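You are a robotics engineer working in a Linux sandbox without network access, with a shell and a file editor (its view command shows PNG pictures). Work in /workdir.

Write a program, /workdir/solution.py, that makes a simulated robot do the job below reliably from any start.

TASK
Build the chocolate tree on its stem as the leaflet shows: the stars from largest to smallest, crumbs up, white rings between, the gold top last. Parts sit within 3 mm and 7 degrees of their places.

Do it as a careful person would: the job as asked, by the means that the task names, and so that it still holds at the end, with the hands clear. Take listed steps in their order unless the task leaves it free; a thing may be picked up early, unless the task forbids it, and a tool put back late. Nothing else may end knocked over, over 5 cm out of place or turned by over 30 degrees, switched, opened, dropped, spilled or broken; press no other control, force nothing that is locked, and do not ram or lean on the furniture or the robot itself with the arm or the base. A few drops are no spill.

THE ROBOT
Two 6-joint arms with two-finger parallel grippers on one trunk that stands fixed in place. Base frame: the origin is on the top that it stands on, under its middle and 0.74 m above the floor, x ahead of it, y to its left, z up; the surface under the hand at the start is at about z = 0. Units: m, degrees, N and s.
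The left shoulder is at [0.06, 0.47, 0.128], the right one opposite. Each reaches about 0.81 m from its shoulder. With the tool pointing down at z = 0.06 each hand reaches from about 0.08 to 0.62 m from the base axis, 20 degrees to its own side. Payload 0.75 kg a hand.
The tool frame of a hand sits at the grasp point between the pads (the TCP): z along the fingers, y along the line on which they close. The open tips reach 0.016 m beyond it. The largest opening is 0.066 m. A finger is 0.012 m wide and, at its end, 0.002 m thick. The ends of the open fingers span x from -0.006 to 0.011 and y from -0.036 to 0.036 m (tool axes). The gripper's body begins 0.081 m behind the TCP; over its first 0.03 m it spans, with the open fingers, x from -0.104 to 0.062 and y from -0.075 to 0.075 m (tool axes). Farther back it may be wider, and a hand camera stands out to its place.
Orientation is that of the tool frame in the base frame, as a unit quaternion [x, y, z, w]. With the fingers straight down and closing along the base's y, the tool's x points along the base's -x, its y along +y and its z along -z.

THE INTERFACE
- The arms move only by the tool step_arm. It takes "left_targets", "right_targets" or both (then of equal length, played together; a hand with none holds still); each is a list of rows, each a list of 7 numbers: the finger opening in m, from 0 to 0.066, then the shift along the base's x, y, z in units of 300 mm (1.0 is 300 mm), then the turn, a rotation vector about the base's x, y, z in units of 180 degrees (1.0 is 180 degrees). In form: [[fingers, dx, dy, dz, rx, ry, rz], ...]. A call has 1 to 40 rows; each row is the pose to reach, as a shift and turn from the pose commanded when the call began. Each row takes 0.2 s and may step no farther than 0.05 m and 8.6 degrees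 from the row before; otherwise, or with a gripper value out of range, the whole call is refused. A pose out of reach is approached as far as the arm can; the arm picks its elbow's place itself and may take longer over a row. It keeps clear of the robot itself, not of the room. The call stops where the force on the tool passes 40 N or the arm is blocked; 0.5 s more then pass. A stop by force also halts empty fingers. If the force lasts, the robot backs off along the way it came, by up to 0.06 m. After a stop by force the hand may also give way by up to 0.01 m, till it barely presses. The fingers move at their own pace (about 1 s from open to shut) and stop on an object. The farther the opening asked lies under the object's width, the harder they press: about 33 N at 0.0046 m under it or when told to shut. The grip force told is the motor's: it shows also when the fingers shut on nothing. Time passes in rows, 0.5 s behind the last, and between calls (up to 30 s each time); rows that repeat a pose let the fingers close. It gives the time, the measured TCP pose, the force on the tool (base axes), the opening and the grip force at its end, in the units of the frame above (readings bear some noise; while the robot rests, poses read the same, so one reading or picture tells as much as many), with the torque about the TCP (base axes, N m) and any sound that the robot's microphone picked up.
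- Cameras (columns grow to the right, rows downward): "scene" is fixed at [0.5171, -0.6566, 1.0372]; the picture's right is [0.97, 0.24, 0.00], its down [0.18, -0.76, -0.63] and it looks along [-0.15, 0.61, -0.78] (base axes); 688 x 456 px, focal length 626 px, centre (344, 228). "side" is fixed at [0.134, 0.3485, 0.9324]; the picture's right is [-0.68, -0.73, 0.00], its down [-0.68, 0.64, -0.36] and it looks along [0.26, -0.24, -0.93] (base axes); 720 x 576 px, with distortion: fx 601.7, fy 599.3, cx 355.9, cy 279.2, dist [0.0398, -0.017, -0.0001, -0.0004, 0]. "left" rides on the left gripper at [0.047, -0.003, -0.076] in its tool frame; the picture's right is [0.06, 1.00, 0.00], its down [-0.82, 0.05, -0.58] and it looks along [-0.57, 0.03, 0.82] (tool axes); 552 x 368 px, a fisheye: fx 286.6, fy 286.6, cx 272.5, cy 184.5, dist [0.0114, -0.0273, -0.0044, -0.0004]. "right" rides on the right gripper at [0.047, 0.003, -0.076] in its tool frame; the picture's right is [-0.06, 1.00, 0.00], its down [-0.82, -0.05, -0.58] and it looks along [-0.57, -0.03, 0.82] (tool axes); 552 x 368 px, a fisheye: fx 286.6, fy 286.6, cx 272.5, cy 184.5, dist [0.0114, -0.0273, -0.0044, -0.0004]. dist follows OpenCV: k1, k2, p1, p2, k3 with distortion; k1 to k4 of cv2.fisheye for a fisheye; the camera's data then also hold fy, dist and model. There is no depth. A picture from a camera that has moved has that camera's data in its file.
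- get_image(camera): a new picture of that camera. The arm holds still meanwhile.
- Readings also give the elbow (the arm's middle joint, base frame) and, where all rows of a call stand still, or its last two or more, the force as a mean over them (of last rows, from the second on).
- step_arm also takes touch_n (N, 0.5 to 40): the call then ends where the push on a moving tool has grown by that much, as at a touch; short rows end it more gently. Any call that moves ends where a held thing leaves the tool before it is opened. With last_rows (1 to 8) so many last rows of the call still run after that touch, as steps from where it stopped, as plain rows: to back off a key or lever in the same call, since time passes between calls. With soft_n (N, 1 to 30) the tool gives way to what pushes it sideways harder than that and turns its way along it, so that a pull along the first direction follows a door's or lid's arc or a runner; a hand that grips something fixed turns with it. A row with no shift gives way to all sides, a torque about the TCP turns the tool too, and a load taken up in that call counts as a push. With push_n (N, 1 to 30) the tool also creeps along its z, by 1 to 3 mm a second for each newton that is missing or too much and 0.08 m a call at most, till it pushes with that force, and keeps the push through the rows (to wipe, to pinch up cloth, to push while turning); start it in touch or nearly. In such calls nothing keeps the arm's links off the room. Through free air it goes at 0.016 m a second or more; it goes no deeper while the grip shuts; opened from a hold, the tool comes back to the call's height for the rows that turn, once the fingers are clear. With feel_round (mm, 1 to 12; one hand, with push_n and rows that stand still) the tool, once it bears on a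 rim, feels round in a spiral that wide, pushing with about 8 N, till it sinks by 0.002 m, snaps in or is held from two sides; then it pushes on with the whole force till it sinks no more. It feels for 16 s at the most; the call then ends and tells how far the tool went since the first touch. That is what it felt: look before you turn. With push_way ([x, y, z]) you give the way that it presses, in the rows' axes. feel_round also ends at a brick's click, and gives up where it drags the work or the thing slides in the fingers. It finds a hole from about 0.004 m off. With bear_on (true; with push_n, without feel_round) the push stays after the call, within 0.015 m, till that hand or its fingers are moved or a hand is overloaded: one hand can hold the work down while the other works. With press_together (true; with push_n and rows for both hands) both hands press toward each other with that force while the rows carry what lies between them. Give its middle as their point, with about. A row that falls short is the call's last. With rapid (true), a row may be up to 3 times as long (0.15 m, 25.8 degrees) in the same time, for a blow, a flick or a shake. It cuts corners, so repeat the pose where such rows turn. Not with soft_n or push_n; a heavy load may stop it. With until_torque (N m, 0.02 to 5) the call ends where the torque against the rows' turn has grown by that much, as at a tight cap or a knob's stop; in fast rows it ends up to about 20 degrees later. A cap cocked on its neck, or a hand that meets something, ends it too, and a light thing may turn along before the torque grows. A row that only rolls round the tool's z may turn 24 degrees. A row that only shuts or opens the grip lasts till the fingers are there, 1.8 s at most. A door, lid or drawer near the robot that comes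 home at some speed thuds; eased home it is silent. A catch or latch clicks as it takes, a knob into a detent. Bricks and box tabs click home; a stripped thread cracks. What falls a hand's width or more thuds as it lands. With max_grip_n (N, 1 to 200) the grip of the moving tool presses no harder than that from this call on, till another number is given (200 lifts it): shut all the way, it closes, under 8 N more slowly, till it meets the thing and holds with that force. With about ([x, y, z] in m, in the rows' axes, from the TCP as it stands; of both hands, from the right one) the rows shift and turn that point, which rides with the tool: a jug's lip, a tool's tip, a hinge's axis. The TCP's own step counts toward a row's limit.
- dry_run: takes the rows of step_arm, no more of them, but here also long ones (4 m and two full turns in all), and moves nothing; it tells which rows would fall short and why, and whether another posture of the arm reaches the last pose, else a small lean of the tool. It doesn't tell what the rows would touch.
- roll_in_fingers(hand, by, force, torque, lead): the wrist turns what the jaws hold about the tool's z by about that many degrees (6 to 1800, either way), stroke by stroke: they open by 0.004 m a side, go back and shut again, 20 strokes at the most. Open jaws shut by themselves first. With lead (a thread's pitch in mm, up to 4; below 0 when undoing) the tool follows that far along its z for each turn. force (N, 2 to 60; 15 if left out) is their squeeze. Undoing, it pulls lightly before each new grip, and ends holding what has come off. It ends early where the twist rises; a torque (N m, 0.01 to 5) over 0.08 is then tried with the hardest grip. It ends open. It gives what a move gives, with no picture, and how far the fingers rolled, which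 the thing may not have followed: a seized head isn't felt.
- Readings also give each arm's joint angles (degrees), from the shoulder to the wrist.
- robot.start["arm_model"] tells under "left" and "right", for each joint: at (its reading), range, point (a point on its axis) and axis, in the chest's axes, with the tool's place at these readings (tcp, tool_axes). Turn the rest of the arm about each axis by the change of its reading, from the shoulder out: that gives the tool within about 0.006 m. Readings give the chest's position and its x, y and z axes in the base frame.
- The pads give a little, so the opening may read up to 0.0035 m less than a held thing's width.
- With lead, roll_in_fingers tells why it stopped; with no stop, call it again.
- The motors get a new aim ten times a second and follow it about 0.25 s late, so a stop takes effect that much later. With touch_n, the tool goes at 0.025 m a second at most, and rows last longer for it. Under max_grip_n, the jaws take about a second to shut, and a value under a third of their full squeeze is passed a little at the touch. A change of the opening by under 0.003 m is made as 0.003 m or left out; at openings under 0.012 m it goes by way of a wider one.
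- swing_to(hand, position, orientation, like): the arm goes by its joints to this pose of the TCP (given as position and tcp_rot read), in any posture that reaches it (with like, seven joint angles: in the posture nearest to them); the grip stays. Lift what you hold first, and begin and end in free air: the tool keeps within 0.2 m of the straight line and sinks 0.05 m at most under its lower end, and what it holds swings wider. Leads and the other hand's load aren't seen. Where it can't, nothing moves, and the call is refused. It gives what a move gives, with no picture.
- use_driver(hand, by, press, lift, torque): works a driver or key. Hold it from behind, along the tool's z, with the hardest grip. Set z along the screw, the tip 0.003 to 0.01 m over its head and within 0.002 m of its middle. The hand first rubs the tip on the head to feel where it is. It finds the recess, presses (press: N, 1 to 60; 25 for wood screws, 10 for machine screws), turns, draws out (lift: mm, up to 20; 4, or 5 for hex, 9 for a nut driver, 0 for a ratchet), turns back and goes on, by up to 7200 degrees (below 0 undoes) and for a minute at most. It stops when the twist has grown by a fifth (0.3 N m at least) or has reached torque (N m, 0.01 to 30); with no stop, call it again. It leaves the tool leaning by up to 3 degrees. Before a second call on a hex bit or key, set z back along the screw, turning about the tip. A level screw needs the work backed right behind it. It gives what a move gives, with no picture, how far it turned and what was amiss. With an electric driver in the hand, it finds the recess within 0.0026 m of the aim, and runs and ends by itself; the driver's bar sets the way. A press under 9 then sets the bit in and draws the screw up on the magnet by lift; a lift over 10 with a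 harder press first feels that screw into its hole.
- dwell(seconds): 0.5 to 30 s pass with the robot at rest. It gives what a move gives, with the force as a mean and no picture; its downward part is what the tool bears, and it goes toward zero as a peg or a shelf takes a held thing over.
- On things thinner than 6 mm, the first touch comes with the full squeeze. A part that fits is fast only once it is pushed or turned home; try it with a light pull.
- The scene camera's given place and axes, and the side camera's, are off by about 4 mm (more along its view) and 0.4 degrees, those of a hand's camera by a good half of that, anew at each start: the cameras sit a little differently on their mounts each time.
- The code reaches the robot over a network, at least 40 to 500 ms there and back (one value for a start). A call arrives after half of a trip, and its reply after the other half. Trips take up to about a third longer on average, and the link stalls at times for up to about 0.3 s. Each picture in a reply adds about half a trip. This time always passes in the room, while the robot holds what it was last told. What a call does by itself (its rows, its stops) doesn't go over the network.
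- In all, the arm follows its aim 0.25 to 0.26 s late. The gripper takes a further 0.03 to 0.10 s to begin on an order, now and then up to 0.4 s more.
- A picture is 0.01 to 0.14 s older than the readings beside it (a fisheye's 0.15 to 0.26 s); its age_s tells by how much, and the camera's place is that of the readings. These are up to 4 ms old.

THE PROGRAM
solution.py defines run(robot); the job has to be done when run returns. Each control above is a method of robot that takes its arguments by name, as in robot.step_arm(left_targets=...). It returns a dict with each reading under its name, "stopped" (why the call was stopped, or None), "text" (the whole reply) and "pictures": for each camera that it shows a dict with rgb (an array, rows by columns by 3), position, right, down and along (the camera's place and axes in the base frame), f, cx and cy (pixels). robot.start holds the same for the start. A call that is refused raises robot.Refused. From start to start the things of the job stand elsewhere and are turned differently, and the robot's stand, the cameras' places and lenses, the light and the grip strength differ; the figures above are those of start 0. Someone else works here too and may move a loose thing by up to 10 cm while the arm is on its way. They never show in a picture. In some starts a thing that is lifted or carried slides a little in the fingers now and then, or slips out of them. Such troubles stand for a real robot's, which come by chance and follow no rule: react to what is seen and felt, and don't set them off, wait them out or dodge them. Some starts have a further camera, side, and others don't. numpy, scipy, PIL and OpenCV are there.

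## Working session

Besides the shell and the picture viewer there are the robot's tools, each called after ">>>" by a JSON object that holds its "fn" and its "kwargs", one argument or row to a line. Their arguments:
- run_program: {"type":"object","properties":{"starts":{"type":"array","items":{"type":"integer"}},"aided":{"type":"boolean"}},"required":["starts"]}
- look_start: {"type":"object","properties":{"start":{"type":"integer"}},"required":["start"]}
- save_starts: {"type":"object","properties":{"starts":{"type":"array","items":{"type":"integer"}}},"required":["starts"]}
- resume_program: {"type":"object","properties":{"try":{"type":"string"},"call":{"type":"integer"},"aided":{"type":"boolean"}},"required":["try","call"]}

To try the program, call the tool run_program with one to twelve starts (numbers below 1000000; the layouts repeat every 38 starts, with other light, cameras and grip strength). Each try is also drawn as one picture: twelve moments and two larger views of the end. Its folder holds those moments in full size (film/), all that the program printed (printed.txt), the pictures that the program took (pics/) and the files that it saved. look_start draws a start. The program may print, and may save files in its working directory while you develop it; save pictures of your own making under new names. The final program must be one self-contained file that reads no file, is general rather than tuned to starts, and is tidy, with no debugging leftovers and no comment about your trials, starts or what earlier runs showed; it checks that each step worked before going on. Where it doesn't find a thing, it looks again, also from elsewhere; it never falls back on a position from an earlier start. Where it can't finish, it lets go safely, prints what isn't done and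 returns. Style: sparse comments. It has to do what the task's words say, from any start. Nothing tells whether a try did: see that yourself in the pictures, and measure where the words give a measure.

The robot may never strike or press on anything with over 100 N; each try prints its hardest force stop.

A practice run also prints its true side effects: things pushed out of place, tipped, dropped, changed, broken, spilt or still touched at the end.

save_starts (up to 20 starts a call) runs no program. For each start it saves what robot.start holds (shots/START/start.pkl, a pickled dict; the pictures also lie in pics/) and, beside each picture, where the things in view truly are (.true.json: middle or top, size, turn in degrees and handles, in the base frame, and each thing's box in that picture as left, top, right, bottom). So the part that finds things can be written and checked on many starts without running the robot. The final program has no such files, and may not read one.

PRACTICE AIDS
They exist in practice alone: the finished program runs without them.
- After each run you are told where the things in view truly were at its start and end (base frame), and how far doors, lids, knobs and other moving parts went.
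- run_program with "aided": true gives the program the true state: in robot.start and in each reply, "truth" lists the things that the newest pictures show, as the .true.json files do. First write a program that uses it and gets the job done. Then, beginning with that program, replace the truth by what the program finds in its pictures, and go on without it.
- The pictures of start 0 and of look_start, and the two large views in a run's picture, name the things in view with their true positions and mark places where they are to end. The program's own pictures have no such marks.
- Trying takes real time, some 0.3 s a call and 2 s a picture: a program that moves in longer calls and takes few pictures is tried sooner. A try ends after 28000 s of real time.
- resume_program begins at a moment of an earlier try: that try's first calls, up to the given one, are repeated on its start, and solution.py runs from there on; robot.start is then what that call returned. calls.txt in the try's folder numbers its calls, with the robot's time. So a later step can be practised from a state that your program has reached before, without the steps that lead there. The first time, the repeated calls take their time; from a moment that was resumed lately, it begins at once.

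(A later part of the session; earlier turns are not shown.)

```bash
cd /workdir; cat src/c_find.py
```

```text
    def true_mount(self):
        """The camera's pose in the tool frame, told by where the fingertips show."""
        self.blocked = self.rim.astype(np.uint8)
        tool, whole = self.tool, moved(self.tool, fingers(self.opening))
        for reach in (14, 5):
            tool = self.fit(fingers(self.opening, .45), tool, spread(3, 3, 3, .2, .2, .2), reach, whole).pose
            whole = moved(tool, fingers(self.opening))
        self.stand_at(self.tool)
        return inv(tool) @ self.tool @ self.mount


# ---------------------------------------------------------------- finding things

@dataclass(eq=False)
class Thing:
    kind: Kind
    pose: np.ndarray
    score: float = 1.0

    def pieces(self):
        return moved(self.pose, self.kind.pieces)


class Overhead:
    """A view redrawn as a map of the table."""
    CELL = .002

    def __init__(self, view, middle, half):
        self.view = view
        ticks = np.arange(-half, half, self.CELL)
        x, y = np.meshgrid(middle[0] + ticks, middle[1] + ticks)
        self.points = np.dstack([x, y, np.full_like(x, .008)])
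        pixels = np.float32(view.project(self.points))
        rays = self.points - view.eye
        self.valid = (view.at(view.blocked, pixels) == 0) & (norm(rays[..., :2], axis=2) < -1.5 * rays[..., 2])
        self.valid = np.float32(cv2.erode(np.uint8(self.valid), np.ones((3, 3))))
        r, g, b = cv2.split(cv2.remap(cv2.GaussianBlur(view.rgb, (0, 0), .6), pixels, None, cv2.INTER_LINEAR) + .02)
        self.light = np.log(r)
        self.red = (r > 1.9 * g) & (r > .3) & (self.valid > 0)
        self.gold = (g > 1.7 * b) & (r > .3) & (r > g) & (r < 1.8 * g) & (self.valid > 0)
        self.cream = np.clip(np.log((r + g) / 2 / b), -.1, .3) * (r < 1.3 * g)

    def disc(self, radius, size):
        n = int(size / self.CELL)
        return np.float32(np.hypot(*np.mgrid[-n:n + 1, -n:n + 1]) * self.CELL <= radius)

    def likeness(self, image, shapes, window):
        """For each shape, its correlation with the image at each place, and the contrast it finds there."""
        def total(values, mask):
            return cv2.filter2D(values * self.valid, -1, mask, borderType=cv2.BORDER_CONSTANT)

        count = np.maximum(total(np.float32(1), window), 1)
        mean = total(image, window) / count
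        scatter = np.sqrt(np.maximum(total(image ** 2, window) / count - mean ** 2, 1e-5))
        seen = count > .7 * window.sum()
        for shape in shapes:
            share = np.clip(total(np.float32(1), shape) / count, .05, .95)
            step = seen * (total(image, shape) / count - mean * share) / (share * (1 - share))
            yield step * np.sqrt(share * (1 - share)) / scatter, step

    def peaks(self, score, least):
        rows, cols = np.nonzero((score == cv2.dilate(score, np.ones((13, 13)))) & (score > least))
        return sorted(zip(rows, cols), key=lambda cell: -score[cell])[:8]

    def blobs(self, mask, bridge, least, most):
        mask = cv2.morphologyEx(np.uint8(mask), cv2.MORPH_OPEN, np.ones((2, 2)))
        count, labels = cv2.connectedComponents(cv2.dilate(mask, np.uint8(self.disc(bridge / 2, bridge / 2))))
        found = (self.points[labels * mask == k][:, :2] for k in range(1, count))
        return [points for points in found if least < len(points) * self.CELL ** 2 < most]

    def star_guesses(self, kind):
        window = self.disc(kind.radius + .005, kind.radius + .005)
        yaws, shapes = np.arange(0, 60, 7.5) * DEG, []
        for yaw in yaws:
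            shapes.append(np.zeros_like(window))
            for _, corners in moved(turn(z=yaw), kind.pieces):
                View.paint(shapes[-1], corners[:6, :2] * .95 / self.CELL + len(window) // 2, 1)
        scores = np.array([np.where(step > .25, like, 0) for like, step in self.likeness(-self.light, shapes, window)])
        return [[flat(*self.points[cell][:2], yaws[scores[:, cell[0], cell[1]].argmax()])]
                for cell in self.peaks(scores.max(0), .62)]

    def ring_guesses(self):
        hole, body, window = (self.disc(radius, .021) for radius in (.005, .014, .021))
        (like, step), = self.likeness(self.cream, [body - hole], window - hole)
        (_, depth), = self.likeness(-self.light, [hole], self.disc(.011, .021))
        score = np.where((step > .04) & (cv2.dilate(depth, np.ones((3, 3))) > .1), like, 0)
        return [[flat(*self.points[cell][:2], 0)] for cell in self.peaks(score, .5)]

    def fallen_ring_guesses(self):
        (like, step), = self.likeness(self.cream, [self.disc(.011, .026)], self.disc(.026, .026))
        return [[flat(*self.raised(self.points[cell][None, :2], .014), yaw * DEG) for yaw in range(0, 180, 30)]
                for cell in self.peaks(np.where(step > .04, like, 0), .5)]

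    def raised(self, blob, height):
        """Where a blob's middle is if it lies at this height."""
        eye = self.view.eye
        return eye[:2] + (blob.mean(0) - eye[:2]) * (eye[2] - height) / (eye[2] - .008)

    def top_guesses(self, kind):
        return [[flat(*self.raised(blob, kind.height / 2), yaw) for yaw in np.arange(0, kind.period - DEG, 30 * DEG)]
                for blob in self.blobs(self.gold, .008, .0003, .004)]

    def leaflet_guesses(self):
        square = LEAFLET.pieces[0][1].mean(0)
        return [[flat(*self.raised(blob, square[2]), yaw * DEG) @ shift(*-square[:2]) for yaw in (-15, 0, 15)]
                for blob in self.blobs(self.red, .012, .0006, .008)]

    def stand_guesses(self):
        boxes = [cv2.minAreaRect(np.float32(blob)) for blob in self.blobs(self.red, .024, .002, .025)]
        return [[flat(*middle, angle * DEG)] for middle, sides, angle in boxes if .09 < min(sides) and max(sides) < .18]

    def guesses(self, kind):
        """For each place where the kind seems to be, some poses to begin a fit with."""
        if kind in STARS:
            return self.star_guesses(kind)
        if kind in (TOP, FALLEN[TOP]):
            return self.top_guesses(kind)
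        return {RING: self.ring_guesses, FALLEN[RING]: self.fallen_ring_guesses, STAND: self.stand_guesses,
                LEAFLET: self.leaflet_guesses}[kind]()


def shows_crumbs(view, kind, T):
    """Whether a star has green specks on its arms; too close a view to tell counts as yes."""
    along, across = np.meshgrid(np.arange(.012, kind.radius - .005, .0007), np.arange(-.005, .005, .0007))
    arm = np.c_[along.ravel(), across.ravel(), np.full(along.size, kind.height)]
    pixels = view.project(np.vstack([apply(T @ turn(z=k * 60 * DEG), arm) for k in range(6)]))
    clear = view.at(view.blocked, pixels) == 0
    if clear.mean() < .6 or norm(T[:3, 3] - view.eye) > .24:
        return True
    green = view.at(cv2.GaussianBlur(view.rgb, (0, 0), .9), pixels[clear]) @ (-.5, 1, -.5)
    return np.percentile(green, 98) - np.median(green) > .04


def find_parts(view, kinds, middle, half, others):
    """The loose parts of these kinds, fallen or not, that the view shows in a square about the middle."""
    overhead = Overhead(view, middle, half)
    found = []
    for kind in [*kinds, *(FALLEN[kind] for kind in kinds if kind not in STARS)]:
        for guesses in overhead.guesses(kind):
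            reach = 3 + view.focal[0] * .005 / norm(guesses[0][:3, 3] - view.eye)
            nearby = [piece for piece in others if norm(piece[1].mean(0) - guesses[0][:3, 3]) < .11 + kind.radius]
            yaw = 12 if kind.period else .01
            best = max((view.fit(kind.pieces, guess, spread(6, 6, 3, .4, .4, yaw), reach, nearby) for guess in guesses),
                       key=lambda fit: fit.score)
            if .3 < best.score < .8:
                aslant = view.fit(kind.pieces, best.pose, spread(6, 6, 8, 12, 12, yaw), reach, nearby)
                if aslant.score > best.score + .2 and lean_of(aslant.pose) < 35 * DEG:
                    best = aslant
            if best.score > .6 and best.points > 14 and -.015 < best.pose[2, 3] < .03:
                flipped = kind in STARS and not shows_crumbs(view, kind, best.pose)
                found.append(Thing(FALLEN[kind] if flipped else kind, best.pose, best.score))
    found.sort(key=lambda thing: -thing.score)
    return [thing for k, thing in enumerate(found) if all(apart(thing.pose, other.pose) > .02 for other in found[:k])]


def find_leaflet(views):
    fits = []
    for view in views:
        for guesses in Overhead(view, view.eye, .45).guesses(LEAFLET):
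            fits += [view.fit(LEAFLET.pieces, guess, spread(20, 20, 2, .4, .4, 12), 14) for guess in guesses]
    fits = [fit for fit in fits if fit.score > .65 and fit.points > 40]
    return max(fits, key=lambda fit: fit.points * (fit.score - .5)).pose if fits else None


class Tree:
    """The stem on its plate with the parts that are on it. Its x axis runs from right to left."""

    def __init__(self):
        self.pose = None
        self.stack = []     # things, posed in the tree's frame

    def height(self):
        return DOME_TOP + sum(thing.kind.height for thing in self.stack)

    def seat(self):
        return flat(0, 0, ORDER[len(self.stack)][1] * DEG, self.height())

    def askew(self, limit):
        """The parts that are turned out of their places by more than the limit, each with its error."""
        errors = [(part, wrap(yaw_of(part.pose) - angle * DEG, kind.period))
                  for part, (kind, angle) in zip(self.stack, ORDER) if kind.period]
        return [(part, error) for part, error in errors if abs(error) > limit]

    def pieces(self, around=None, stack=None):
        """Its shape; a part around the stem, posed in the tree's frame, hides a stretch of that."""
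        stack = self.stack if stack is None else stack
        pieces = STAND.pieces + [piece for part in stack for piece in part.pieces()]
        top = max((part.pose[2, 3] + part.kind.height for part in stack), default=DOME_TOP)
        if around is None:
            return pieces + stem(top)
        low = around.pose[2, 3]
        return pieces + stem(top, min(low, STEM_TIP)) + stem(low + around.kind.height)

    def find(self, view, others=()):
        """Its pose wherever the view shows it, or None."""
        former = 90 * DEG if self.pose is None else yaw_of(self.pose)
        fits = []
        for guess, in Overhead(view, view.eye, .45).guesses(STAND):
            fit = Fit(flat(*guess[:2, 3], former + wrap(yaw_of(guess) - former, STAND.period)), 0, 0)
            for reach in (20, 8):
                fit = view.fit(self.pieces(), fit.pose, spread(20, 20, 20, 4, 4, 8), reach, others)
            if fit.score > .7 and fit.points > 100 and lean_of(fit.pose) < 10 * DEG and abs(fit.pose[2, 3]) < .05:
                fits.append(fit)
        return max(fits, key=lambda fit: fit.score).pose if fits else None
```

```bash
cd /workdir; cat src/d_arm.py
```

```text
# ---------------------------------------------------------------- the arms

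JOINTS = [0, 1, 3, 4, 5, 6]
PLAY = np.array([1.0, 3.0, 1.6, 1.6, 1.6, 1.6]) * DEG
CRUISE = .200   # height of the hand's underside on the way from place to place


class Trouble(Exception):
    """A step did not go as it should."""


def hand(position, heading, tilt):
    """The tool's pose with its fingertips at this position; the camera looks along the heading."""
    return shift(*position) @ turn(z=heading) @ turn(y=np.pi - tilt) @ shift(*-FINGERTIP)


def grasp_of(grip, tilt):
    """The tool's pose in the part's frame."""
    return hand(grip.pinch, grip.heading * DEG, tilt * DEG)


def gripper_points(opening):
    """Points on the fingers and on the gripper's body, in the tool frame."""
    def grid(xs, ys, zs):
        return np.array(np.meshgrid(xs, ys, zs)).reshape(3, -1).T

    points = [grid(np.linspace(-.025, .025, 3), np.linspace(-.075, .075, 11), [-.081, -.11]),
              grid(np.linspace(-.104, -.06, 4), np.linspace(-.03, .03, 5), [-.10, -.14]),
              grid([.04, .062], [-.018, 0, .018], [-.07, -.10]),
              grid([-.04, 0, .04], [-.04, 0, .04], [-.14, -.18, -.22])]
    for t in (0, .07, .15, .25, .4, .55, .7, .87):
        sides = opening / 2 + np.array([0, .003 + .026 * t])
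        points.append(grid([-.0011 - .0275 * t, .0085 + .016 * t], [*sides, *-sides], [.017 - .077 * t]))
    return np.vstack(points)


class Arm:
    """One arm with its camera. Its poses are true ones: the readings with the joints' offsets allowed for."""

    def __init__(self, robot, name):
        self.robot, self.name = robot, name
        model, chest = robot.start['arm_model'][name], np.array(robot.start['chest position'])
        self.axes, self.pivots = np.array(model['axis'])[JOINTS], np.array(model['point'])[JOINTS] + chest
        self.zero, self.limits = np.radians(model['at'])[JOINTS], np.radians(model['range'])[JOINTS]
        self.tool_at_zero = pose(model['tcp'] + chest, Rotation.from_matrix(np.transpose(model['tool_axes'])).as_matrix())
        self.side = np.sign(self.pivots[0, 1])
        self.heading = -50 * DEG * self.side
        self.offsets = np.zeros(6)
        self.jaws = OPEN
        self.held = None    # a thing, posed in the tool frame
        self.grip = None
        self.take(robot.start)
        picture = robot.start['pictures'][name]
        axes = Rotation.from_matrix(np.column_stack([picture[key] for key in ('right', 'down', 'along')]))
        self.mount = inv(self.reading) @ pose(picture['position'], axes.as_matrix())

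    def take(self, reply):
        rotation = Rotation.from_quat(reply[self.name + '_tcp_rot']).as_matrix()
        self.reading = pose(reply[self.name + '_position'], rotation)
        self.opening = reply[self.name + '_gripper_width']
        self.joints = np.radians(reply[self.name + '_joint angles'])[JOINTS]
        self.joints = self.solve(self.reading, self.joints)

    @property
    def tool(self):
        return self.chain(self.joints + self.offsets)[0]

    def chain(self, joints):
        """The tool's pose and its Jacobian."""
        T, axes, pivots = np.eye(4), [], []
        for axis, pivot, angle in zip(self.axes, self.pivots, joints - self.zero):
            axes.append(T[:3, :3] @ axis)
            pivots.append(apply(T, pivot))
            link = turn(*axis * angle)
            link[:3, 3] = pivot - link[:3, :3] @ pivot
            T = T @ link
        T = T @ self.tool_at_zero
        return T, np.c_[np.cross(axes, T[:3, 3] - pivots), axes].T

    def bearing(self, T):
        return np.arctan2(*(T[:3, 3] - self.pivots[0])[1::-1])

    def solve(self, T, joints=None):
        """Joint angles that bring the tool as near to T as they can."""
        if joints is None:
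            swing = self.bearing(T) - self.bearing(self.tool_at_zero)
            roll = self.heading_of(T) - self.heading_of(self.tool_at_zero) - swing
            joints = self.zero + (swing * self.axes[0, 2], 0, 0, 0, 0, roll * self.axes[5, 2])
        for _ in range(25):
            reached, jacobian = self.chain(joints)
            step = np.linalg.solve(jacobian.T @ jacobian + 1e-5 * np.eye(6), jacobian.T @ gap(reached, T))
            joints = np.clip(joints + step / max(1, abs(step).max() / .4), *self.limits.T)
            if abs(step).max() < 1e-4:
                break
        return joints

    def heading_of(self, T):
        return self.bearing(T) + wrap(yaw_of(T) - self.bearing(T))

    def wrist(self, T):
        return apply(T @ inv(self.tool_at_zero), self.pivots[4])

    def forearm(self, T):
        upper_arm = self.chain(np.r_[self.solve(T)[:2], self.zero[2:]])[0] @ inv(self.tool_at_zero)
        return np.linspace(apply(upper_arm, self.pivots[2]), self.wrist(T), 12)

    def outline(self):
        """Points on the hand and on what it holds, in the tool frame."""
        return np.vstack([gripper_points(OPEN), *([corners_of(self.held.pieces())] if self.held else [])])

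    def strain(self, T):
        """How awkward the pose is for this arm; infinite if it is out of reach."""
        joints = self.solve(T)
        room = np.minimum(joints - self.offsets - self.limits[:, 0], self.limits[:, 1] - joints + self.offsets)
        if norm(gap(self.chain(joints)[0], T)) > .002 or room.min() < 4 * DEG or joints[2] < 12 * DEG:
            return np.inf
        _, _, elbow, _, pitch, roll = joints / DEG
        return (roll / 90) ** 2 + (max(0, 45 - elbow) / 15) ** 2 + (max(0, 35 - pitch) / 10) ** 2

    def way(self, a, b, pace):
        """Poses from a to b, easing in and out; the wrist turns the way that keeps it in range."""
        start, swing = self.heading_of(a), self.heading_of(b) - self.heading_of(a)
        lean = rotvec(turn(z=-start - swing) @ b @ inv(turn(z=-start) @ a))
        count = int(max(norm(b[:3, 3] - a[:3, 3]) / pace, (abs(swing) + norm(lean)) / (5 * DEG))) + 2
        return [pose(a[:3, 3] + t * (b - a)[:3, 3], (turn(z=start + t * swing) @ turn(*t * lean) @ turn(z=-start) @ a)[:3, :3])
                for t in .5 - .5 * np.cos(np.pi * np.arange(1, count + 1) / count)]

    def play_rows(self, rows):
        try:
            reply = self.robot.step_arm(**{self.name + '_targets': np.array(rows, float).tolist()})
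        except self.robot.Refused as refusal:
            raise Trouble(f'the {self.name} arm refused a move: {refusal}')
        self.take(reply)
        if reply['stopped']:
            raise Trouble(f'the {self.name} arm stopped: {reply["stopped"]}')

    def follow(self, waypoints, pace):
        """Goes through the given joint readings, in straight lines."""
        path = [self.reading]
        for joints in waypoints:
            path += self.way(path[-1], self.chain(joints)[0], pace)
        path.append(path[-1])
        for k in range(0, len(path) - 1, 30):
            self.play_rows([[self.jaws, *gap(path[k], T) / np.repeat((.3, np.pi), 3)] for T in path[k + 1:k + 31]])

    def move(self, *goals, pace=.028):
        self.follow([self.solve(T) - self.offsets for T in goals], pace)

    def settle(self, T, tries=1):
        """Comes to T with every joint turning as it does on the way down, so that its play is taken up."""
        joints = self.solve(T) - self.offsets
        down = np.linalg.solve(self.chain(joints)[1], (0, 0, -.010, 0, 0, 0))
        down[:3] = abs(down[:3])
        run_up = np.where(down > -.03 * DEG, 1, -1) * np.maximum(abs(down), PLAY)
        for _ in range(tries):
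            self.follow([joints - run_up, joints], .008)
            off = gap(self.tool, T)
            if norm(off[:2]) < .001 and abs(off[2]) < .0025:
                break

    def sink(self, point, goal, within):
        """Lowers a point that rides with the tool to the goal in short steps. False if something holds it up."""
        owed = 0.0
        for _ in range(12):
            before = apply(self.tool, point)
            step = goal - before
            if step[2] > -within or owed > .016:
                break
            step[2] = max(-.015, step[2] * (.8 if step[2] < -.003 else 1))
            self.move(shift(*step) @ self.tool, pace=.006)
            owed += apply(self.tool, point)[2] - before[2] - step[2]
        return apply(self.tool, point)[2] < goal[2] + within + .002

    def within_reach(self, T):
        """T, drawn in toward the shoulder if the arm would be near straight."""
        wrist = self.wrist(T) - self.pivots[1]
        longest = .975 * (norm(self.pivots[2] - self.pivots[1]) + norm(self.pivots[4] - self.pivots[2]))
        most = np.sqrt(max(longest ** 2 - wrist[2] ** 2, 0))
        return shift(*wrist[:2] * min(0, most / norm(wrist[:2]) - 1)) @ T

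    def lifted(self, T, height):
        """The pose above T with the hand and its load at least this high."""
        rise = height - apply(T, self.outline())[:, 2].min()
        return self.within_reach(shift(z=rise) @ T) if rise > 0 else T

    def set_jaws(self, opening):
        self.jaws = opening
        self.play_rows([[opening, 0, 0, 0, 0, 0, 0]] * 2)

    def holds(self):
        return self.held is not None and .6 * self.grip.width < self.opening < self.grip.width + .005

    def let_go(self, opening=None):
        self.set_jaws(opening or min(OPEN, self.grip.opening + .002))
        self.held = None

    def look(self):
        picture = self.robot.get_image(camera=self.name)['pictures'][self.name]
        view = View(picture, self.tool, self.mount, self.opening)
        view.joints = self.joints
        return view

    def load(self, view):
        return moved(view.tool, self.held.pieces()) if self.held else []

    def watching(self, point, heading, tilt, height):
        """The pose, with the fingertips at this height, that shows the point clear of the fingers."""
        T = hand((0, 0, height), heading, tilt * DEG)
        eye, ray = (T @ self.mount)[:3, 3], T[:3, :3] @ (-.34, 0, .94)
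        return shift(*(point - eye - ray * (point[2] - eye[2]) / ray[2])) @ T


def calibrate(sightings):
    """Finds the joints' offsets from sightings (arm, view, the tree's pose in it) and returns the tree's pose."""
    arms = list(dict.fromkeys(arm for arm, _, _ in sightings))
    seen = [(arms.index(arm), view.joints, inv(view.tool) @ T) for arm, view, T in sightings]

    def misses(x):
        offsets = x[3:].reshape(-1, 6)
        gaps = [gap(arms[k].chain(joints + offsets[k])[0], flat(*x[:3]) @ inv(T)) for k, joints, T in seen]
        return np.r_[(gaps / spread(2, 2, 2, .4, .4, .5)).ravel(), (offsets / DEG / (2, 2, 2, 5, 5, 5)).ravel()]

    first = np.median([(*T[:2, 3], yaw_of(T)) for _, _, T in sightings], axis=0)
    x = least_squares(misses, np.r_[first, np.zeros(6 * len(arms))], loss='soft_l1', x_scale=.01).x
    x = least_squares(misses, x, loss='cauchy', f_scale=2, x_scale=.01).x
    for arm, offsets in zip(arms, x[3:].reshape(-1, 6)):
        arm.offsets = offsets
    return flat(*x[:3])
```

```bash
cd /workdir; head -c 29000 src/e_job.py
```

```text
# ---------------------------------------------------------------- the job

ROBOT = Obstacles(TRUNK_AND_SHOULDERS)
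PALM = -.066    # in the tool frame; the stem's tip must stay short of it
FIRM = spread(.5, .3, .3, .3, .3, .5)
PATIENCE = 14   # steps spent on one part at most


def lowest(part):
    """How far down the stem a part can be taken that has this pose in the tool frame."""
    length = (PALM - part[2, 3]) / part[2, 2]
    passes_in_front = part[0, 3] + length * part[0, 2] > .060
    return 0.0 if passes_in_front else STEM_TIP - length


def tipped(kind, grip, grasp):
    """The pose, over the spot where it is to lie, in which a fallen part is let go."""
    tool = hand((0, 0, 0), 0, grip.last_tilt * DEG)
    part, points = apply(tool @ inv(grasp), corners_of(kind.pieces)), apply(tool, gripper_points(grip.opening))
    body = points[norm(points, axis=1) > .05]
    return shift(z=-min(part[:, 2].min(), body[:, 2].min() - .012)) @ tool @ inv(grasp)


@dataclass
class Plan:
    cost: float
    arm: Arm = None
    thing: Thing = None
    grip: Grip = None
    grasp: np.ndarray = None    # the tool's pose in the thing's frame
    pick_turn: float = 0.0      # of the thing's frame, by its symmetry
    release: np.ndarray = None  # its pose as it is set down, if it is not to go on the stem yet


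def cheapest(plans):
    return min(plans, key=lambda plan: plan.cost, default=Plan(np.inf))


class Builder:
    def __init__(self, robot):
        self.arms = [Arm(robot, 'left'), Arm(robot, 'right')]
        self.tree = Tree()
        self.oriented = False
        self.leaflet = []   # its bulk
        self.loose = []
        self.aim = None     # the tool's pose in the grasp or placing that is under way
        self.failed = []    # such poses that came to nothing
        self.ghosts = []    # things that a close look did not find

    # ---- getting about

    def tree_pieces(self):
        return moved(self.tree.pose, self.tree.pieces())

    def obstacles(self, skip=None):
        loose = [piece for thing in self.loose if thing is not skip for piece in thing.pieces()]
        return Obstacles(TRUNK_AND_SHOULDERS + self.leaflet + self.tree_pieces() + loose)

    def travel(self, arm, T):
        """Up, across over all things and round the leaflet, and down to T."""
        above = arm.within_reach(shift(z=.015) @ T)
        start, end = arm.lifted(arm.tool, CRUISE), arm.lifted(above, CRUISE)
        way, detour = arm.way(start, end, .03), []
        if self.leaflet:
            leaflet, points = Obstacles(self.leaflet), arm.outline()
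            for back in (0, .05, .1, .15):
                middle = shift(x=-back) @ way[(len(way) - 1) // 2]
                if all(leaflet.room(apply(T, points)) > .02 for T in arm.way(start, middle, .03) + arm.way(middle, end, .03)):
                    detour = [middle] if back else []
                    break
        arm.move(start, *detour, end, above)
        arm.settle(T)

    def lookouts(self, arm):
        ys = (.44, .33, .22, .11) if arm.side > 0 else (-.36, -.25, -.14, -.03)
        return [arm.within_reach(hand((.25, y, .28), -90 * DEG * arm.side, -10 * DEG)) for y in ys]

    def park(self, arm):
        spot = self.lookouts(arm)[0]
        if apart(arm.tool, spot) > .03:
            self.travel(arm, spot)

    def use(self, arm):
        for other in self.arms:
            if other is not arm:
                self.park(other)

    # ---- looking round

    def look_from(self, arm, poses):
        self.use(arm)
        views = []
        for T in poses:
            T = arm.within_reach(T)
            if np.isfinite(arm.strain(T)) and ROBOT.room(apply(T, arm.outline())) > .02:
                self.travel(arm, T)
                views.append((arm, arm.look()))
        return views

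    def look_further(self):
        return [view for arm in self.arms for view in self.look_from(arm, [
            hand((x, y * arm.side, .29), heading * DEG * arm.side, -8 * DEG)
            for x, y, heading in ((.38, .42, -30), (.33, .28, -45), (.24, .1, -50), (.16, .1, -100), (.14, .24, -120))])]

    def sightings(self, views):
        return [(arm, view, T) for arm, view in views if (T := self.tree.find(view, arm.load(view))) is not None]

    def get_bearings(self):
        views = []
        for arm in reversed(self.arms):
            found = self.look_from(arm, self.lookouts(arm))
            change = np.median([gap(arm.mount, view.true_mount()) for _, view in found], axis=0)
            arm.mount = shift(*change[:3]) @ pose(arm.mount[:3, 3], (turn(*change[3:]) @ arm.mount)[:3, :3])
            for _, view in found:
                view.mount = arm.mount
                view.stand_at(view.tool)
            views += found
        if not self.sightings(views):
            views += self.look_further()
        seen = self.sightings(views)
        if not seen:
            raise Trouble('the stem is nowhere to be seen')
        self.tree.pose = calibrate(seen)
        for arm in self.arms:
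            middle = self.tree.pose[:3, 3] + (0, 0, .03)
            found = self.look_from(arm, [arm.watching(middle, arm.heading + swing * DEG, tilt, height)
                                         for swing, tilt, height in ((-45, -10, .22), (0, 10, .18), (45, -10, .22),
                                                                     (45, 15, .17), (0, -12, .2), (-45, 15, .17))])
            seen += self.sightings(found)
            views += found
        self.tree.pose = calibrate(seen)
        for arm, view in views:
            view.stand_at(arm.chain(view.joints + arm.offsets)[0])
        if not self.map_leaflet(views):
            views += self.look_further()
            self.map_leaflet(views)
        self.map_parts(views)
        self.oriented = True

    def map_leaflet(self, views):
        T = find_leaflet([view for _, view in views])
        if T is not None:
            self.leaflet = moved(T, LEAFLET_BULK)
        return T is not None

    def holder(self):
        return next((arm for arm in self.arms if arm.held), None)

    def wanted(self):
        """The kinds that should lie on the table."""
        return [kind for kind, _ in ORDER[len(self.tree.stack) + bool(self.holder()):]]

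    def parts_in(self, view, middle, half):
        found = find_parts(view, list(dict.fromkeys(self.wanted())), middle, half, self.tree_pieces())
        return [thing for thing in found
                if apart(thing.pose, self.tree.pose) > .04 and ROBOT.room(thing.pose[None, :3, 3] + (0, 0, .01)) > 0]

    def map_parts(self, views):
        """Lets the views vote on where the loose parts are. True if they show all of them well."""
        def same(a, b):
            return a.kind.name == b.kind.name and apart(a.pose, b.pose) < .018

        def votes(group):
            doubt = 1 + 9 * sum(same(group[0], ghost) for ghost in self.ghosts)
            return sum(thing.score - .55 for thing in group) / doubt

        groups = []
        for thing in [thing for _, view in views for thing in self.parts_in(view, view.eye, .36)]:
            group = next((group for group in groups if same(group[0], thing)), None)
            if group:
                group.append(thing)
            else:
                groups.append([thing])
        self.loose, names, sure = [], [kind.name for kind in self.wanted()], True
        for group in sorted(groups, key=votes, reverse=True):
            best = max(group, key=lambda thing: thing.score)
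            if best.kind.name in names and all(apart(best.pose, other.pose) > .02 for other in self.loose):
                names.remove(best.kind.name)
                self.loose.append(best)
                sure = sure and votes(group) > .28
        return sure and not names

    def look_closely(self, arm, target):
        """Brings the map up to date around the target. True if things lie about as it had them."""
        pairs = [(new, old) for new in self.parts_in(arm.look(), target.pose[:3, 3], .18)
                 for old in self.loose if new.kind.name == old.kind.name]
        matched, same = [], True
        for new, old in sorted(pairs, key=lambda pair: apart(pair[0].pose, pair[1].pose)):
            away, twisted = apart(new.pose, old.pose), yaw_of(inv(new.pose) @ old.pose)
            if new in matched or old in matched or new.score < (.6 if old is target and away < .03 else .8):
                continue
            matched += [new, old]
            T = new.pose @ turn(z=twisted - (wrap(twisted, new.kind.period) if new.kind.period else 0))
            change = abs(rotvec(T @ inv(old.pose)))
            same &= away < .025 and (old is not target or new.kind is old.kind and all(change < np.radians([6, 6, 15])))
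            old.kind, old.pose = new.kind, T
        if target not in matched:
            self.ghosts.append(target)
            raise Trouble(f'the {target.kind.name} is no longer in its place')
        return same

    def survey(self):
        """Finds the stem and the loose parts anew."""
        views = []
        for further in (False, True):
            views += self.look_further() if further else [
                view for arm in self.arms for view in self.look_from(arm, self.lookouts(arm))]
            seen = self.sightings(views)
            if seen:
                _, _, T = min(seen, key=lambda sighting: apart(sighting[1].tool, sighting[2]))
                self.tree.pose = flat(*T[:2, 3], yaw_of(T))
                self.map_leaflet(views)
                if self.map_parts(views):
                    return
        if not seen:
            raise Trouble('the stem is nowhere to be seen')

    # ---- planning

    def easiest(self, arm, frame, period, grasp, opening, rise, obstacles):
        """The least cost of a grasp at this frame and of lifting from there, and the frame's turn for that."""
        best, points = (np.inf, 0.0), gripper_points(opening)
        tools = [(angle, frame @ turn(z=angle) @ grasp) for angle in np.arange(0, 359 * DEG, period or 20 * DEG)]
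        for roll, angle, T in sorted((abs(arm.heading_of(T) - arm.bearing(T)), angle, T) for angle, T in tools):
            if (roll / (100 * DEG)) ** 2 > min(best[0], 2.3):
                break
            lift = (arm.lifted(T, CRUISE) - T)[:3, 3]
            room = min(obstacles.room(apply(T, points) + t * lift) for t in (0, .1, .25, .5))
            cost = (max(0, .025 - room) / .008) ** 2
            cost += 2 * sum(norm(gap(T, other) / spread(25, 25, 25, 6, 6, 25)) < 1 for other in self.failed)
            if room > 0 and cost + (roll / (100 * DEG)) ** 2 < best[0] and obstacles.room(arm.forearm(T)) > .05:
                best = min(best, (cost + max(arm.strain(T), arm.strain(shift(z=rise) @ T)), angle))
        return best

    def onto_stem(self, arm, kind, grip, grasp):
        seat = self.tree.pose @ self.tree.seat()
        if kind.fallen or lowest(inv(grasp)) > self.tree.height() + .024:
            return np.inf, 0.0
        return self.easiest(arm, seat, kind.period, grasp, grip.opening, STEM_TIP + .025 - seat[2, 3], ROBOT)

    def onto_table(self, arm, kind, grip, grasp, spot, obstacles):
        """The cost of setting a part down at this spot, right way up, and its pose as it is let go."""
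        release = tipped(kind, grip, grasp) if kind.fallen else np.eye(4)
        cost, angle = self.easiest(arm, spot, 0 if kind.fallen else kind.period, release @ grasp, grip.opening, .05, obstacles)
        return cost, spot @ turn(z=angle) @ release

    def best_plan(self, thing, obstacles, spot=None):
        """The easiest way to take the thing to the stem, or to a spot on the table."""
        kind, best = thing.kind, Plan(np.inf)
        for arm, grip in product(self.arms, kind.grips):
            for rank, tilt in enumerate(grip.tilts):
                grasp, release = grasp_of(grip, tilt), None
                cost = grip.cost + rank * (2 if kind.fallen else 1 if spot is None and tilt > 0 and not grip.pinch[0] else .5)
                if cost < best.cost and spot is None:
                    cost += self.onto_stem(arm, kind, grip, grasp)[0]
                elif cost < best.cost:
                    place, release = self.onto_table(arm, kind, grip, grasp, spot, obstacles)
                    cost += place
                if cost < best.cost:
                    pick, pick_turn = self.easiest(arm, thing.pose, kind.period, grasp, grip.opening, .07, obstacles)
                    best = cheapest([best, Plan(cost + pick, arm, thing, grip, grasp, pick_turn, release)])
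        return best

    def free_spots(self, kind, obstacles):
        """Clear places on the table, those first that both arms reach best."""
        spots, rim = [], lathe([(0, .005), (kind.radius / 2, .005), (kind.radius, .005)], 12)
        for x, y in product(np.arange(.11, .46, .02), np.arange(-.3, .31, .02)):
            room = obstacles.room(rim + (x, y, 0))
            far = max(norm(arm.pivots[0, :2] - (x, y)) for arm in self.arms)
            if room > .02:
                spots.append((far + 2 * max(0, .05 - room) + max(0, .15 - apart(shift(x, y), self.tree.pose)), x, y))
        chosen = []
        for _, x, y in sorted(spots):
            if all(apart(shift(x, y), other) > .05 for other in chosen):
                chosen.append(shift(x, y))
        return [T @ turn(z=sum(arm.bearing(T) for arm in self.arms) / 2 + 90 * DEG) for T in chosen]

    def relay_plans(self, thing, kind):
        """An arm sets the thing down, right way up, where it can be taken to the stem with more ease."""
        obstacles = self.obstacles(thing)
        for spot in self.free_spots(kind, obstacles)[:16 if thing.kind.fallen else 4]:
            plan = self.best_plan(thing, obstacles, spot)
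            if np.isfinite(plan.cost):
                plan.cost += self.best_plan(Thing(kind, spot), obstacles).cost + 2
                yield plan

    def plan(self, kind):
        things = [thing for thing in self.loose if thing.kind.name == kind.name]
        if not things:
            raise Trouble(f'the {kind.name} is nowhere to be seen')
        best = cheapest(self.best_plan(thing, self.obstacles(thing)) for thing in things)
        if best.cost > 4:
            best = cheapest([best, *(plan for thing in things for plan in self.relay_plans(thing, kind))])
        if not np.isfinite(best.cost):
            raise Trouble(f'the {kind.name} is out of reach')
        return best

    # ---- picking up and putting down

    def take_hold(self, plan, frame, others):
        arm, kind, grip = plan.arm, plan.thing.kind, plan.grip
        hover = shift(*frame[:3, 2] * (kind.height - grip.pinch[2] + .010))
        lean = 3 if kind.fallen or lean_of(frame) > 3 * DEG else .3
        arm.move(shift(z=.015) @ hover @ frame @ plan.grasp)
        for attempt in range(5):
            arm.settle(hover @ frame @ plan.grasp, 2)
            fit = arm.look().fit(kind.pieces, frame, spread(4, 4, 3, lean, lean, 4 if kind.period else .01), 12, others)
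            if fit.score < .5:
                raise Trouble(f'the {kind.name} is no longer in its place')
            frame = fit.pose
            off = gap(arm.tool, hover @ frame @ plan.grasp)
            if abs(off[2]) > .012:
                raise Trouble(f'the hand does not get down to the {kind.name}')
            if norm(off[:2]) < .0012 + .0003 * attempt and norm(off[3:]) < (1.2 + lean) * DEG:
                break
        arm.set_jaws(grip.opening)
        if not arm.sink(FINGERTIP, apply(frame, np.array(grip.pinch)), .001):
            raise Trouble(f'the hand does not get down to the {kind.name}')
        arm.held, arm.grip = Thing(kind, inv(arm.tool) @ frame), grip
        arm.set_jaws(0.0)
        if not arm.holds():
            raise Trouble(f'the fingers did not close on the {kind.name}')

    def pick(self, plan):
        """False if a close look calls for a new plan."""
        arm, thing = plan.arm, plan.thing
        self.use(arm)
        arm.jaws, self.aim = OPEN, thing.pose @ turn(z=plan.pick_turn) @ plan.grasp
        self.travel(arm, shift(z=.07) @ self.aim)
        if not self.look_closely(arm, thing):
            return False
        beside = self.tree_pieces() if apart(thing.pose, self.tree.pose) < STAND.radius + thing.kind.radius else []
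        self.take_hold(plan, thing.pose @ turn(z=plan.pick_turn), beside)
        self.loose.remove(thing)
        arm.move(shift(z=.04) @ arm.tool, pace=.012)
        self.see_held(arm, arm.look(), spread(2, 2, 1, 1, 1, 3))
        return True

    def see_held(self, arm, view, sigma, others=()):
        """Follows the held part, which may have slid or swung between the fingers."""
        if not arm.holds():
            raise Trouble(f'the {arm.held.kind.name} slipped out of the fingers')
        pinch = shift(*arm.grip.pinch)
        pieces, guess = moved(inv(pinch), arm.held.kind.pieces), view.tool @ arm.held.pose @ pinch
        fit = view.fit(pieces, guess, sigma, 8, others)
        if fit.score < .75:
            slid = [shift(x * MM, 0, z * MM) @ turn(y=swing * DEG) for x, z, swing in
                    ((0, 0, 0), (0, -4, 0), (6, 0, 0), (-6, 0, 0), (0, 0, 12), (0, 0, -12), (0, 0, 28))]
            best = max((view.fit(pieces, guess @ T, spread(4, .5, 3, .5, 6, .5), 14, others) for T in slid),
                       key=lambda other: other.score)
            if best.score > max(.7, fit.score + .15) and best.points > .6 * fit.points:
                fit = best
        if fit.score > .55:
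            arm.held.pose = inv(view.tool) @ fit.pose @ inv(pinch)

    def put_down(self, arm, release):
        part = arm.held
        self.aim = release @ inv(part.pose)
        self.travel(arm, shift(z=.025) @ self.aim)
        if not part.kind.fallen:
            self.see_held(arm, arm.look(), FIRM)
        arm.sink(part.pose[:3, 3], release[:3, 3], .0015)
        T = arm.tool @ part.pose
        place = apply(arm.tool, FINGERTIP) if part.kind.fallen else T[:3, 3]
        arm.let_go(OPEN if part.kind.fallen else None)
        self.loose.append(Thing(self.wanted()[0], flat(*place[:2], yaw_of(T))))
        arm.move(arm.within_reach(shift(z=.05) @ arm.tool), pace=.01)

    def set_aside(self, arm):
        kind, obstacles = arm.held.kind, self.obstacles()
        options = [self.onto_table(arm, kind, arm.grip, inv(arm.held.pose), spot, obstacles)
                   for spot in self.free_spots(kind, obstacles)[:16]]
        cost, release = min(options, key=lambda option: option[0], default=(np.inf, None))
        if not np.isfinite(cost):
            raise Trouble(f'there is no room to set the {kind.name} down')
        self.put_down(arm, release)

    # ---- on the stem

    def see_tree(self, arm, sigma, reach):
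        """Updates the tree's pose and returns the held part's in the tree's frame."""
        view = arm.look()
        part = Thing(arm.held.kind, inv(self.tree.pose) @ view.tool @ arm.held.pose)
        pieces = self.tree.pieces(part)
        fit = view.fit(pieces, self.tree.pose, sigma, reach, arm.load(view))
        if fit.score > .5:
            self.tree.pose = fit.pose
        elif part.pose[2, 3] > STEM_TIP - .005:
            raise Trouble('the stem is no longer in its place')
        self.see_held(arm, view, FIRM, moved(self.tree.pose, pieces))
        return inv(self.tree.pose) @ arm.tool @ arm.held.pose

    def thread(self, arm, place_turn):
        kind, yaw = arm.held.kind, yaw_of(self.tree.seat()) + place_turn

        def over(height, back=0.0):
            return self.tree.pose @ flat(0, 0, yaw, height) @ shift(x=-back) @ inv(arm.held.pose)

        self.use(arm)
        self.aim = over(self.tree.height())
        self.travel(arm, over(STEM_TIP + .03, .05 + arm.grip.pinch[0]))
        self.see_tree(arm, spread(15, 15, 10, 1, 1, 4), 20)
        arm.move(over(STEM_TIP + .02), pace=.012)
        for attempt in range(7):
            arm.settle(over(STEM_TIP + .008), 3)
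            part = self.see_tree(arm, spread(3, 3, 2, .2, .2, 1), 8)
            if norm(part[:2, 3]) < .0012 + .0002 * attempt and norm(rotvec(turn(z=-yaw) @ part)) < 1.5 * DEG:
                break
        if norm(part[:2, 3]) > .0025:
            raise Trouble(f'the {kind.name} does not come to rest over the stem')
        first, bottom = STEM_TIP - .005, max(self.tree.height() + .0015, lowest(arm.held.pose))
        for height in np.linspace(first, bottom, 2 + int((first - bottom) / .035)):
            arm.sink(arm.held.pose[:3, 3], apply(self.tree.pose, np.array([0, 0, height])), .001 if height == bottom else .004)
            part = self.see_tree(arm, spread(3, 3, 2, .3, .3, 1), 8)
            if part[2, 3] > height + .007:
                raise Trouble(f'the {kind.name} does not go down the stem')
        self.leave_stem(arm)

    def leave_stem(self, arm):
        arm.let_go()
        arm.move(shift(z=STEM_TIP + .012 + arm.grip.pinch[2] - apply(arm.tool, FINGERTIP)[2]) @ arm.tool, pace=.012)

    def measure(self, view, parts, part):
        """Finds how a part sits among the other parts on the stem. False if it is not there."""
        others = moved(self.tree.pose, self.tree.pieces(part, [other for other in parts if other is not part]))
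        fits = []
        for angle in np.arange(0, part.kind.period - DEG, 15 * DEG) if part.kind.period else [0]:
            fits.append(view.fit(part.kind.pieces, self.tree.pose @ part.pose @ turn(z=angle),
                                 spread(.5, .5, 2, 1, 1, 6 if part.kind.period else .01), 8, others))
            if fits[0].score > .8:
                break
        fit = max(fits, key=lambda other: other.score)
        if fit.score > .55:
            part.pose = flat(0, 0, yaw_of(inv(self.tree.pose) @ fit.pose), part.pose[2, 3])
        return fit.score > .55

    def see_stack(self, arm, parts):
        self.use(arm)
        arm.jaws = OPEN
        self.travel(arm, arm.watching(self.tree.pose[:3, 3] + (0, 0, .05), arm.bearing(self.tree.pose), 15, CRUISE))
        view = arm.look()
        fit = view.fit(self.tree.pieces(parts[-1], parts[:-1]), self.tree.pose, spread(8, 8, 5, 1, 1, 3), 14,
                       moved(self.tree.pose, parts[-1].pieces()))
        if fit.score < .5:
            raise Trouble('the stem is no longer in its place')
        self.tree.pose = fit.pose
        return [self.measure(view, parts, part) for part in parts[:-3:-1]][0]

    def inspect(self, arm):
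        """Looks whether the next part is on the stem, and if so adds it to the stack."""
        parts = [*self.tree.stack, Thing(ORDER[len(self.tree.stack)][0], self.tree.seat())]
        if self.see_stack(arm, parts):
            self.tree.stack, self.failed = parts, []
        return self.tree.stack is parts

    def straighten(self, part, error):
        """Turns a part on the stem back by its error."""
        frame, kind, plans = self.tree.pose @ part.pose, part.kind, []
        for arm, grip in product(self.arms, kind.grips):
            for rank, tilt in enumerate(grip.tilts):
                grasp = grasp_of(grip, tilt)
                if lowest(inv(grasp)) < part.pose[2, 3]:
                    cost, angle = self.easiest(arm, frame, kind.period, grasp, grip.opening, .07, ROBOT)
                    plans.append(Plan(cost + grip.cost + rank, arm, part, grip, grasp, angle))
        plan = cheapest(plans)
        if not np.isfinite(plan.cost):
            raise Trouble(f'the {kind.name} is out of reach')
        arm = plan.arm
        self.see_stack(arm, self.tree.stack)
        frame = self.tree.pose @ part.pose @ turn(z=plan.pick_turn)
        self.aim = frame @ plan.grasp
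        self.travel(arm, shift(z=.05) @ self.aim)
        self.take_hold(plan, frame, moved(self.tree.pose, self.tree.pieces(part, [
            other for other in self.tree.stack if other is not part])))
        arm.held, start = None, arm.tool
        axis = shift(*(start @ inv(plan.grasp))[:3, 3])
        arm.move(*(shift(z=.001) @ axis @ turn(z=-error * share) @ inv(axis) @ start for share in (.25, .5, .75, 1)), pace=.004)
        self.leave_stem(arm)
        part.pose = part.pose @ turn(z=-error)
        self.see_stack(arm, self.tree.stack)

    # ---- step by step

    def advance(self):
        """Takes the next part a stage further: to the stem, or to a better place on the table."""
        arm = self.holder()
        if arm is None:
            plan = self.plan(self.wanted()[0])
            arm = plan.arm
            if not self.pick(plan):
                return
            if plan.release is not None:
                return self.put_down(arm, plan.release)
        kind = arm.held.kind
        cost, place_turn = self.onto_stem(arm, kind, arm.grip, inv(arm.held.pose))
        if not np.isfinite(cost):
            return self.set_aside(arm)
        self.thread(arm, place_turn)
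        if not self.inspect(arm):
            raise Trouble(f'the {kind.name} is not in its place on the stem')

    def lift_hands(self):
        for arm in self.arms:
            if arm.jaws == 0 and not arm.holds():
                arm.let_go()
            arm.move(arm.lifted(arm.tool, CRUISE + .025), pace=.012)
            if not arm.held:
                arm.set_jaws(OPEN)

    def recover(self):
        """Lifts the hands clear and takes stock."""
        if self.aim is not None:
            self.failed.append(self.aim)
            self.aim = None
        self.lift_hands()
        if not self.oriented:
            return
        self.survey()
        if len(self.loose) < len(self.wanted()) and not self.holder():
            self.inspect(min(self.arms, key=lambda arm: apart(shift(*arm.pivots[0]), self.tree.pose)))

    def build(self):
        """Returns the trouble that ended the work, if any."""
        trouble, steps, straightened = None, [], []
        while steps.count(len(self.tree.stack)) < PATIENCE:
            steps.append(len(self.tree.stack))
            try:
                if trouble:
                    self.recover()
                    trouble = None
                askew = [(part, error) for part, error in self.tree.askew(4 * DEG)
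                         if part in self.tree.stack[-2:] and straightened.count(part) < 3]
                if not self.oriented:
                    self.get_bearings()
                elif askew and not self.holder():
                    straightened.append(askew[-1][0])
                    self.straighten(*askew[-1])
                elif len(self.tree.stack) < len(ORDER):
                    self.advance()
                else:
                    break
            except Trouble as error:
                trouble = error
        return trouble

    def withdraw(self):
        """Sets down whatever is held and takes both hands out of the way."""
        for _ in range(3):
            try:
                self.lift_hands()
                if self.holder():
                    self.set_aside(self.holder())
                for arm in self.arms:
                    self.park(arm)
                return
            except Trouble as trouble:
                print(f'While withdrawing, {trouble}.')


def run(robot):
    builder = Builder(robot)
    trouble = builder.build()
    builder.withdraw()
    left = [kind.name for kind, _ in ORDER[len(builder.tree.stack):]]
    if left:
        print('Not on the stem:', ', '.join(left) + (f' ({trouble}).' if trouble else '.'))
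    for part, error in builder.tree.askew(7 * DEG):
        print(f'Not straight: the {part.kind.name} is turned by {error / DEG:.0f} degrees.')
```

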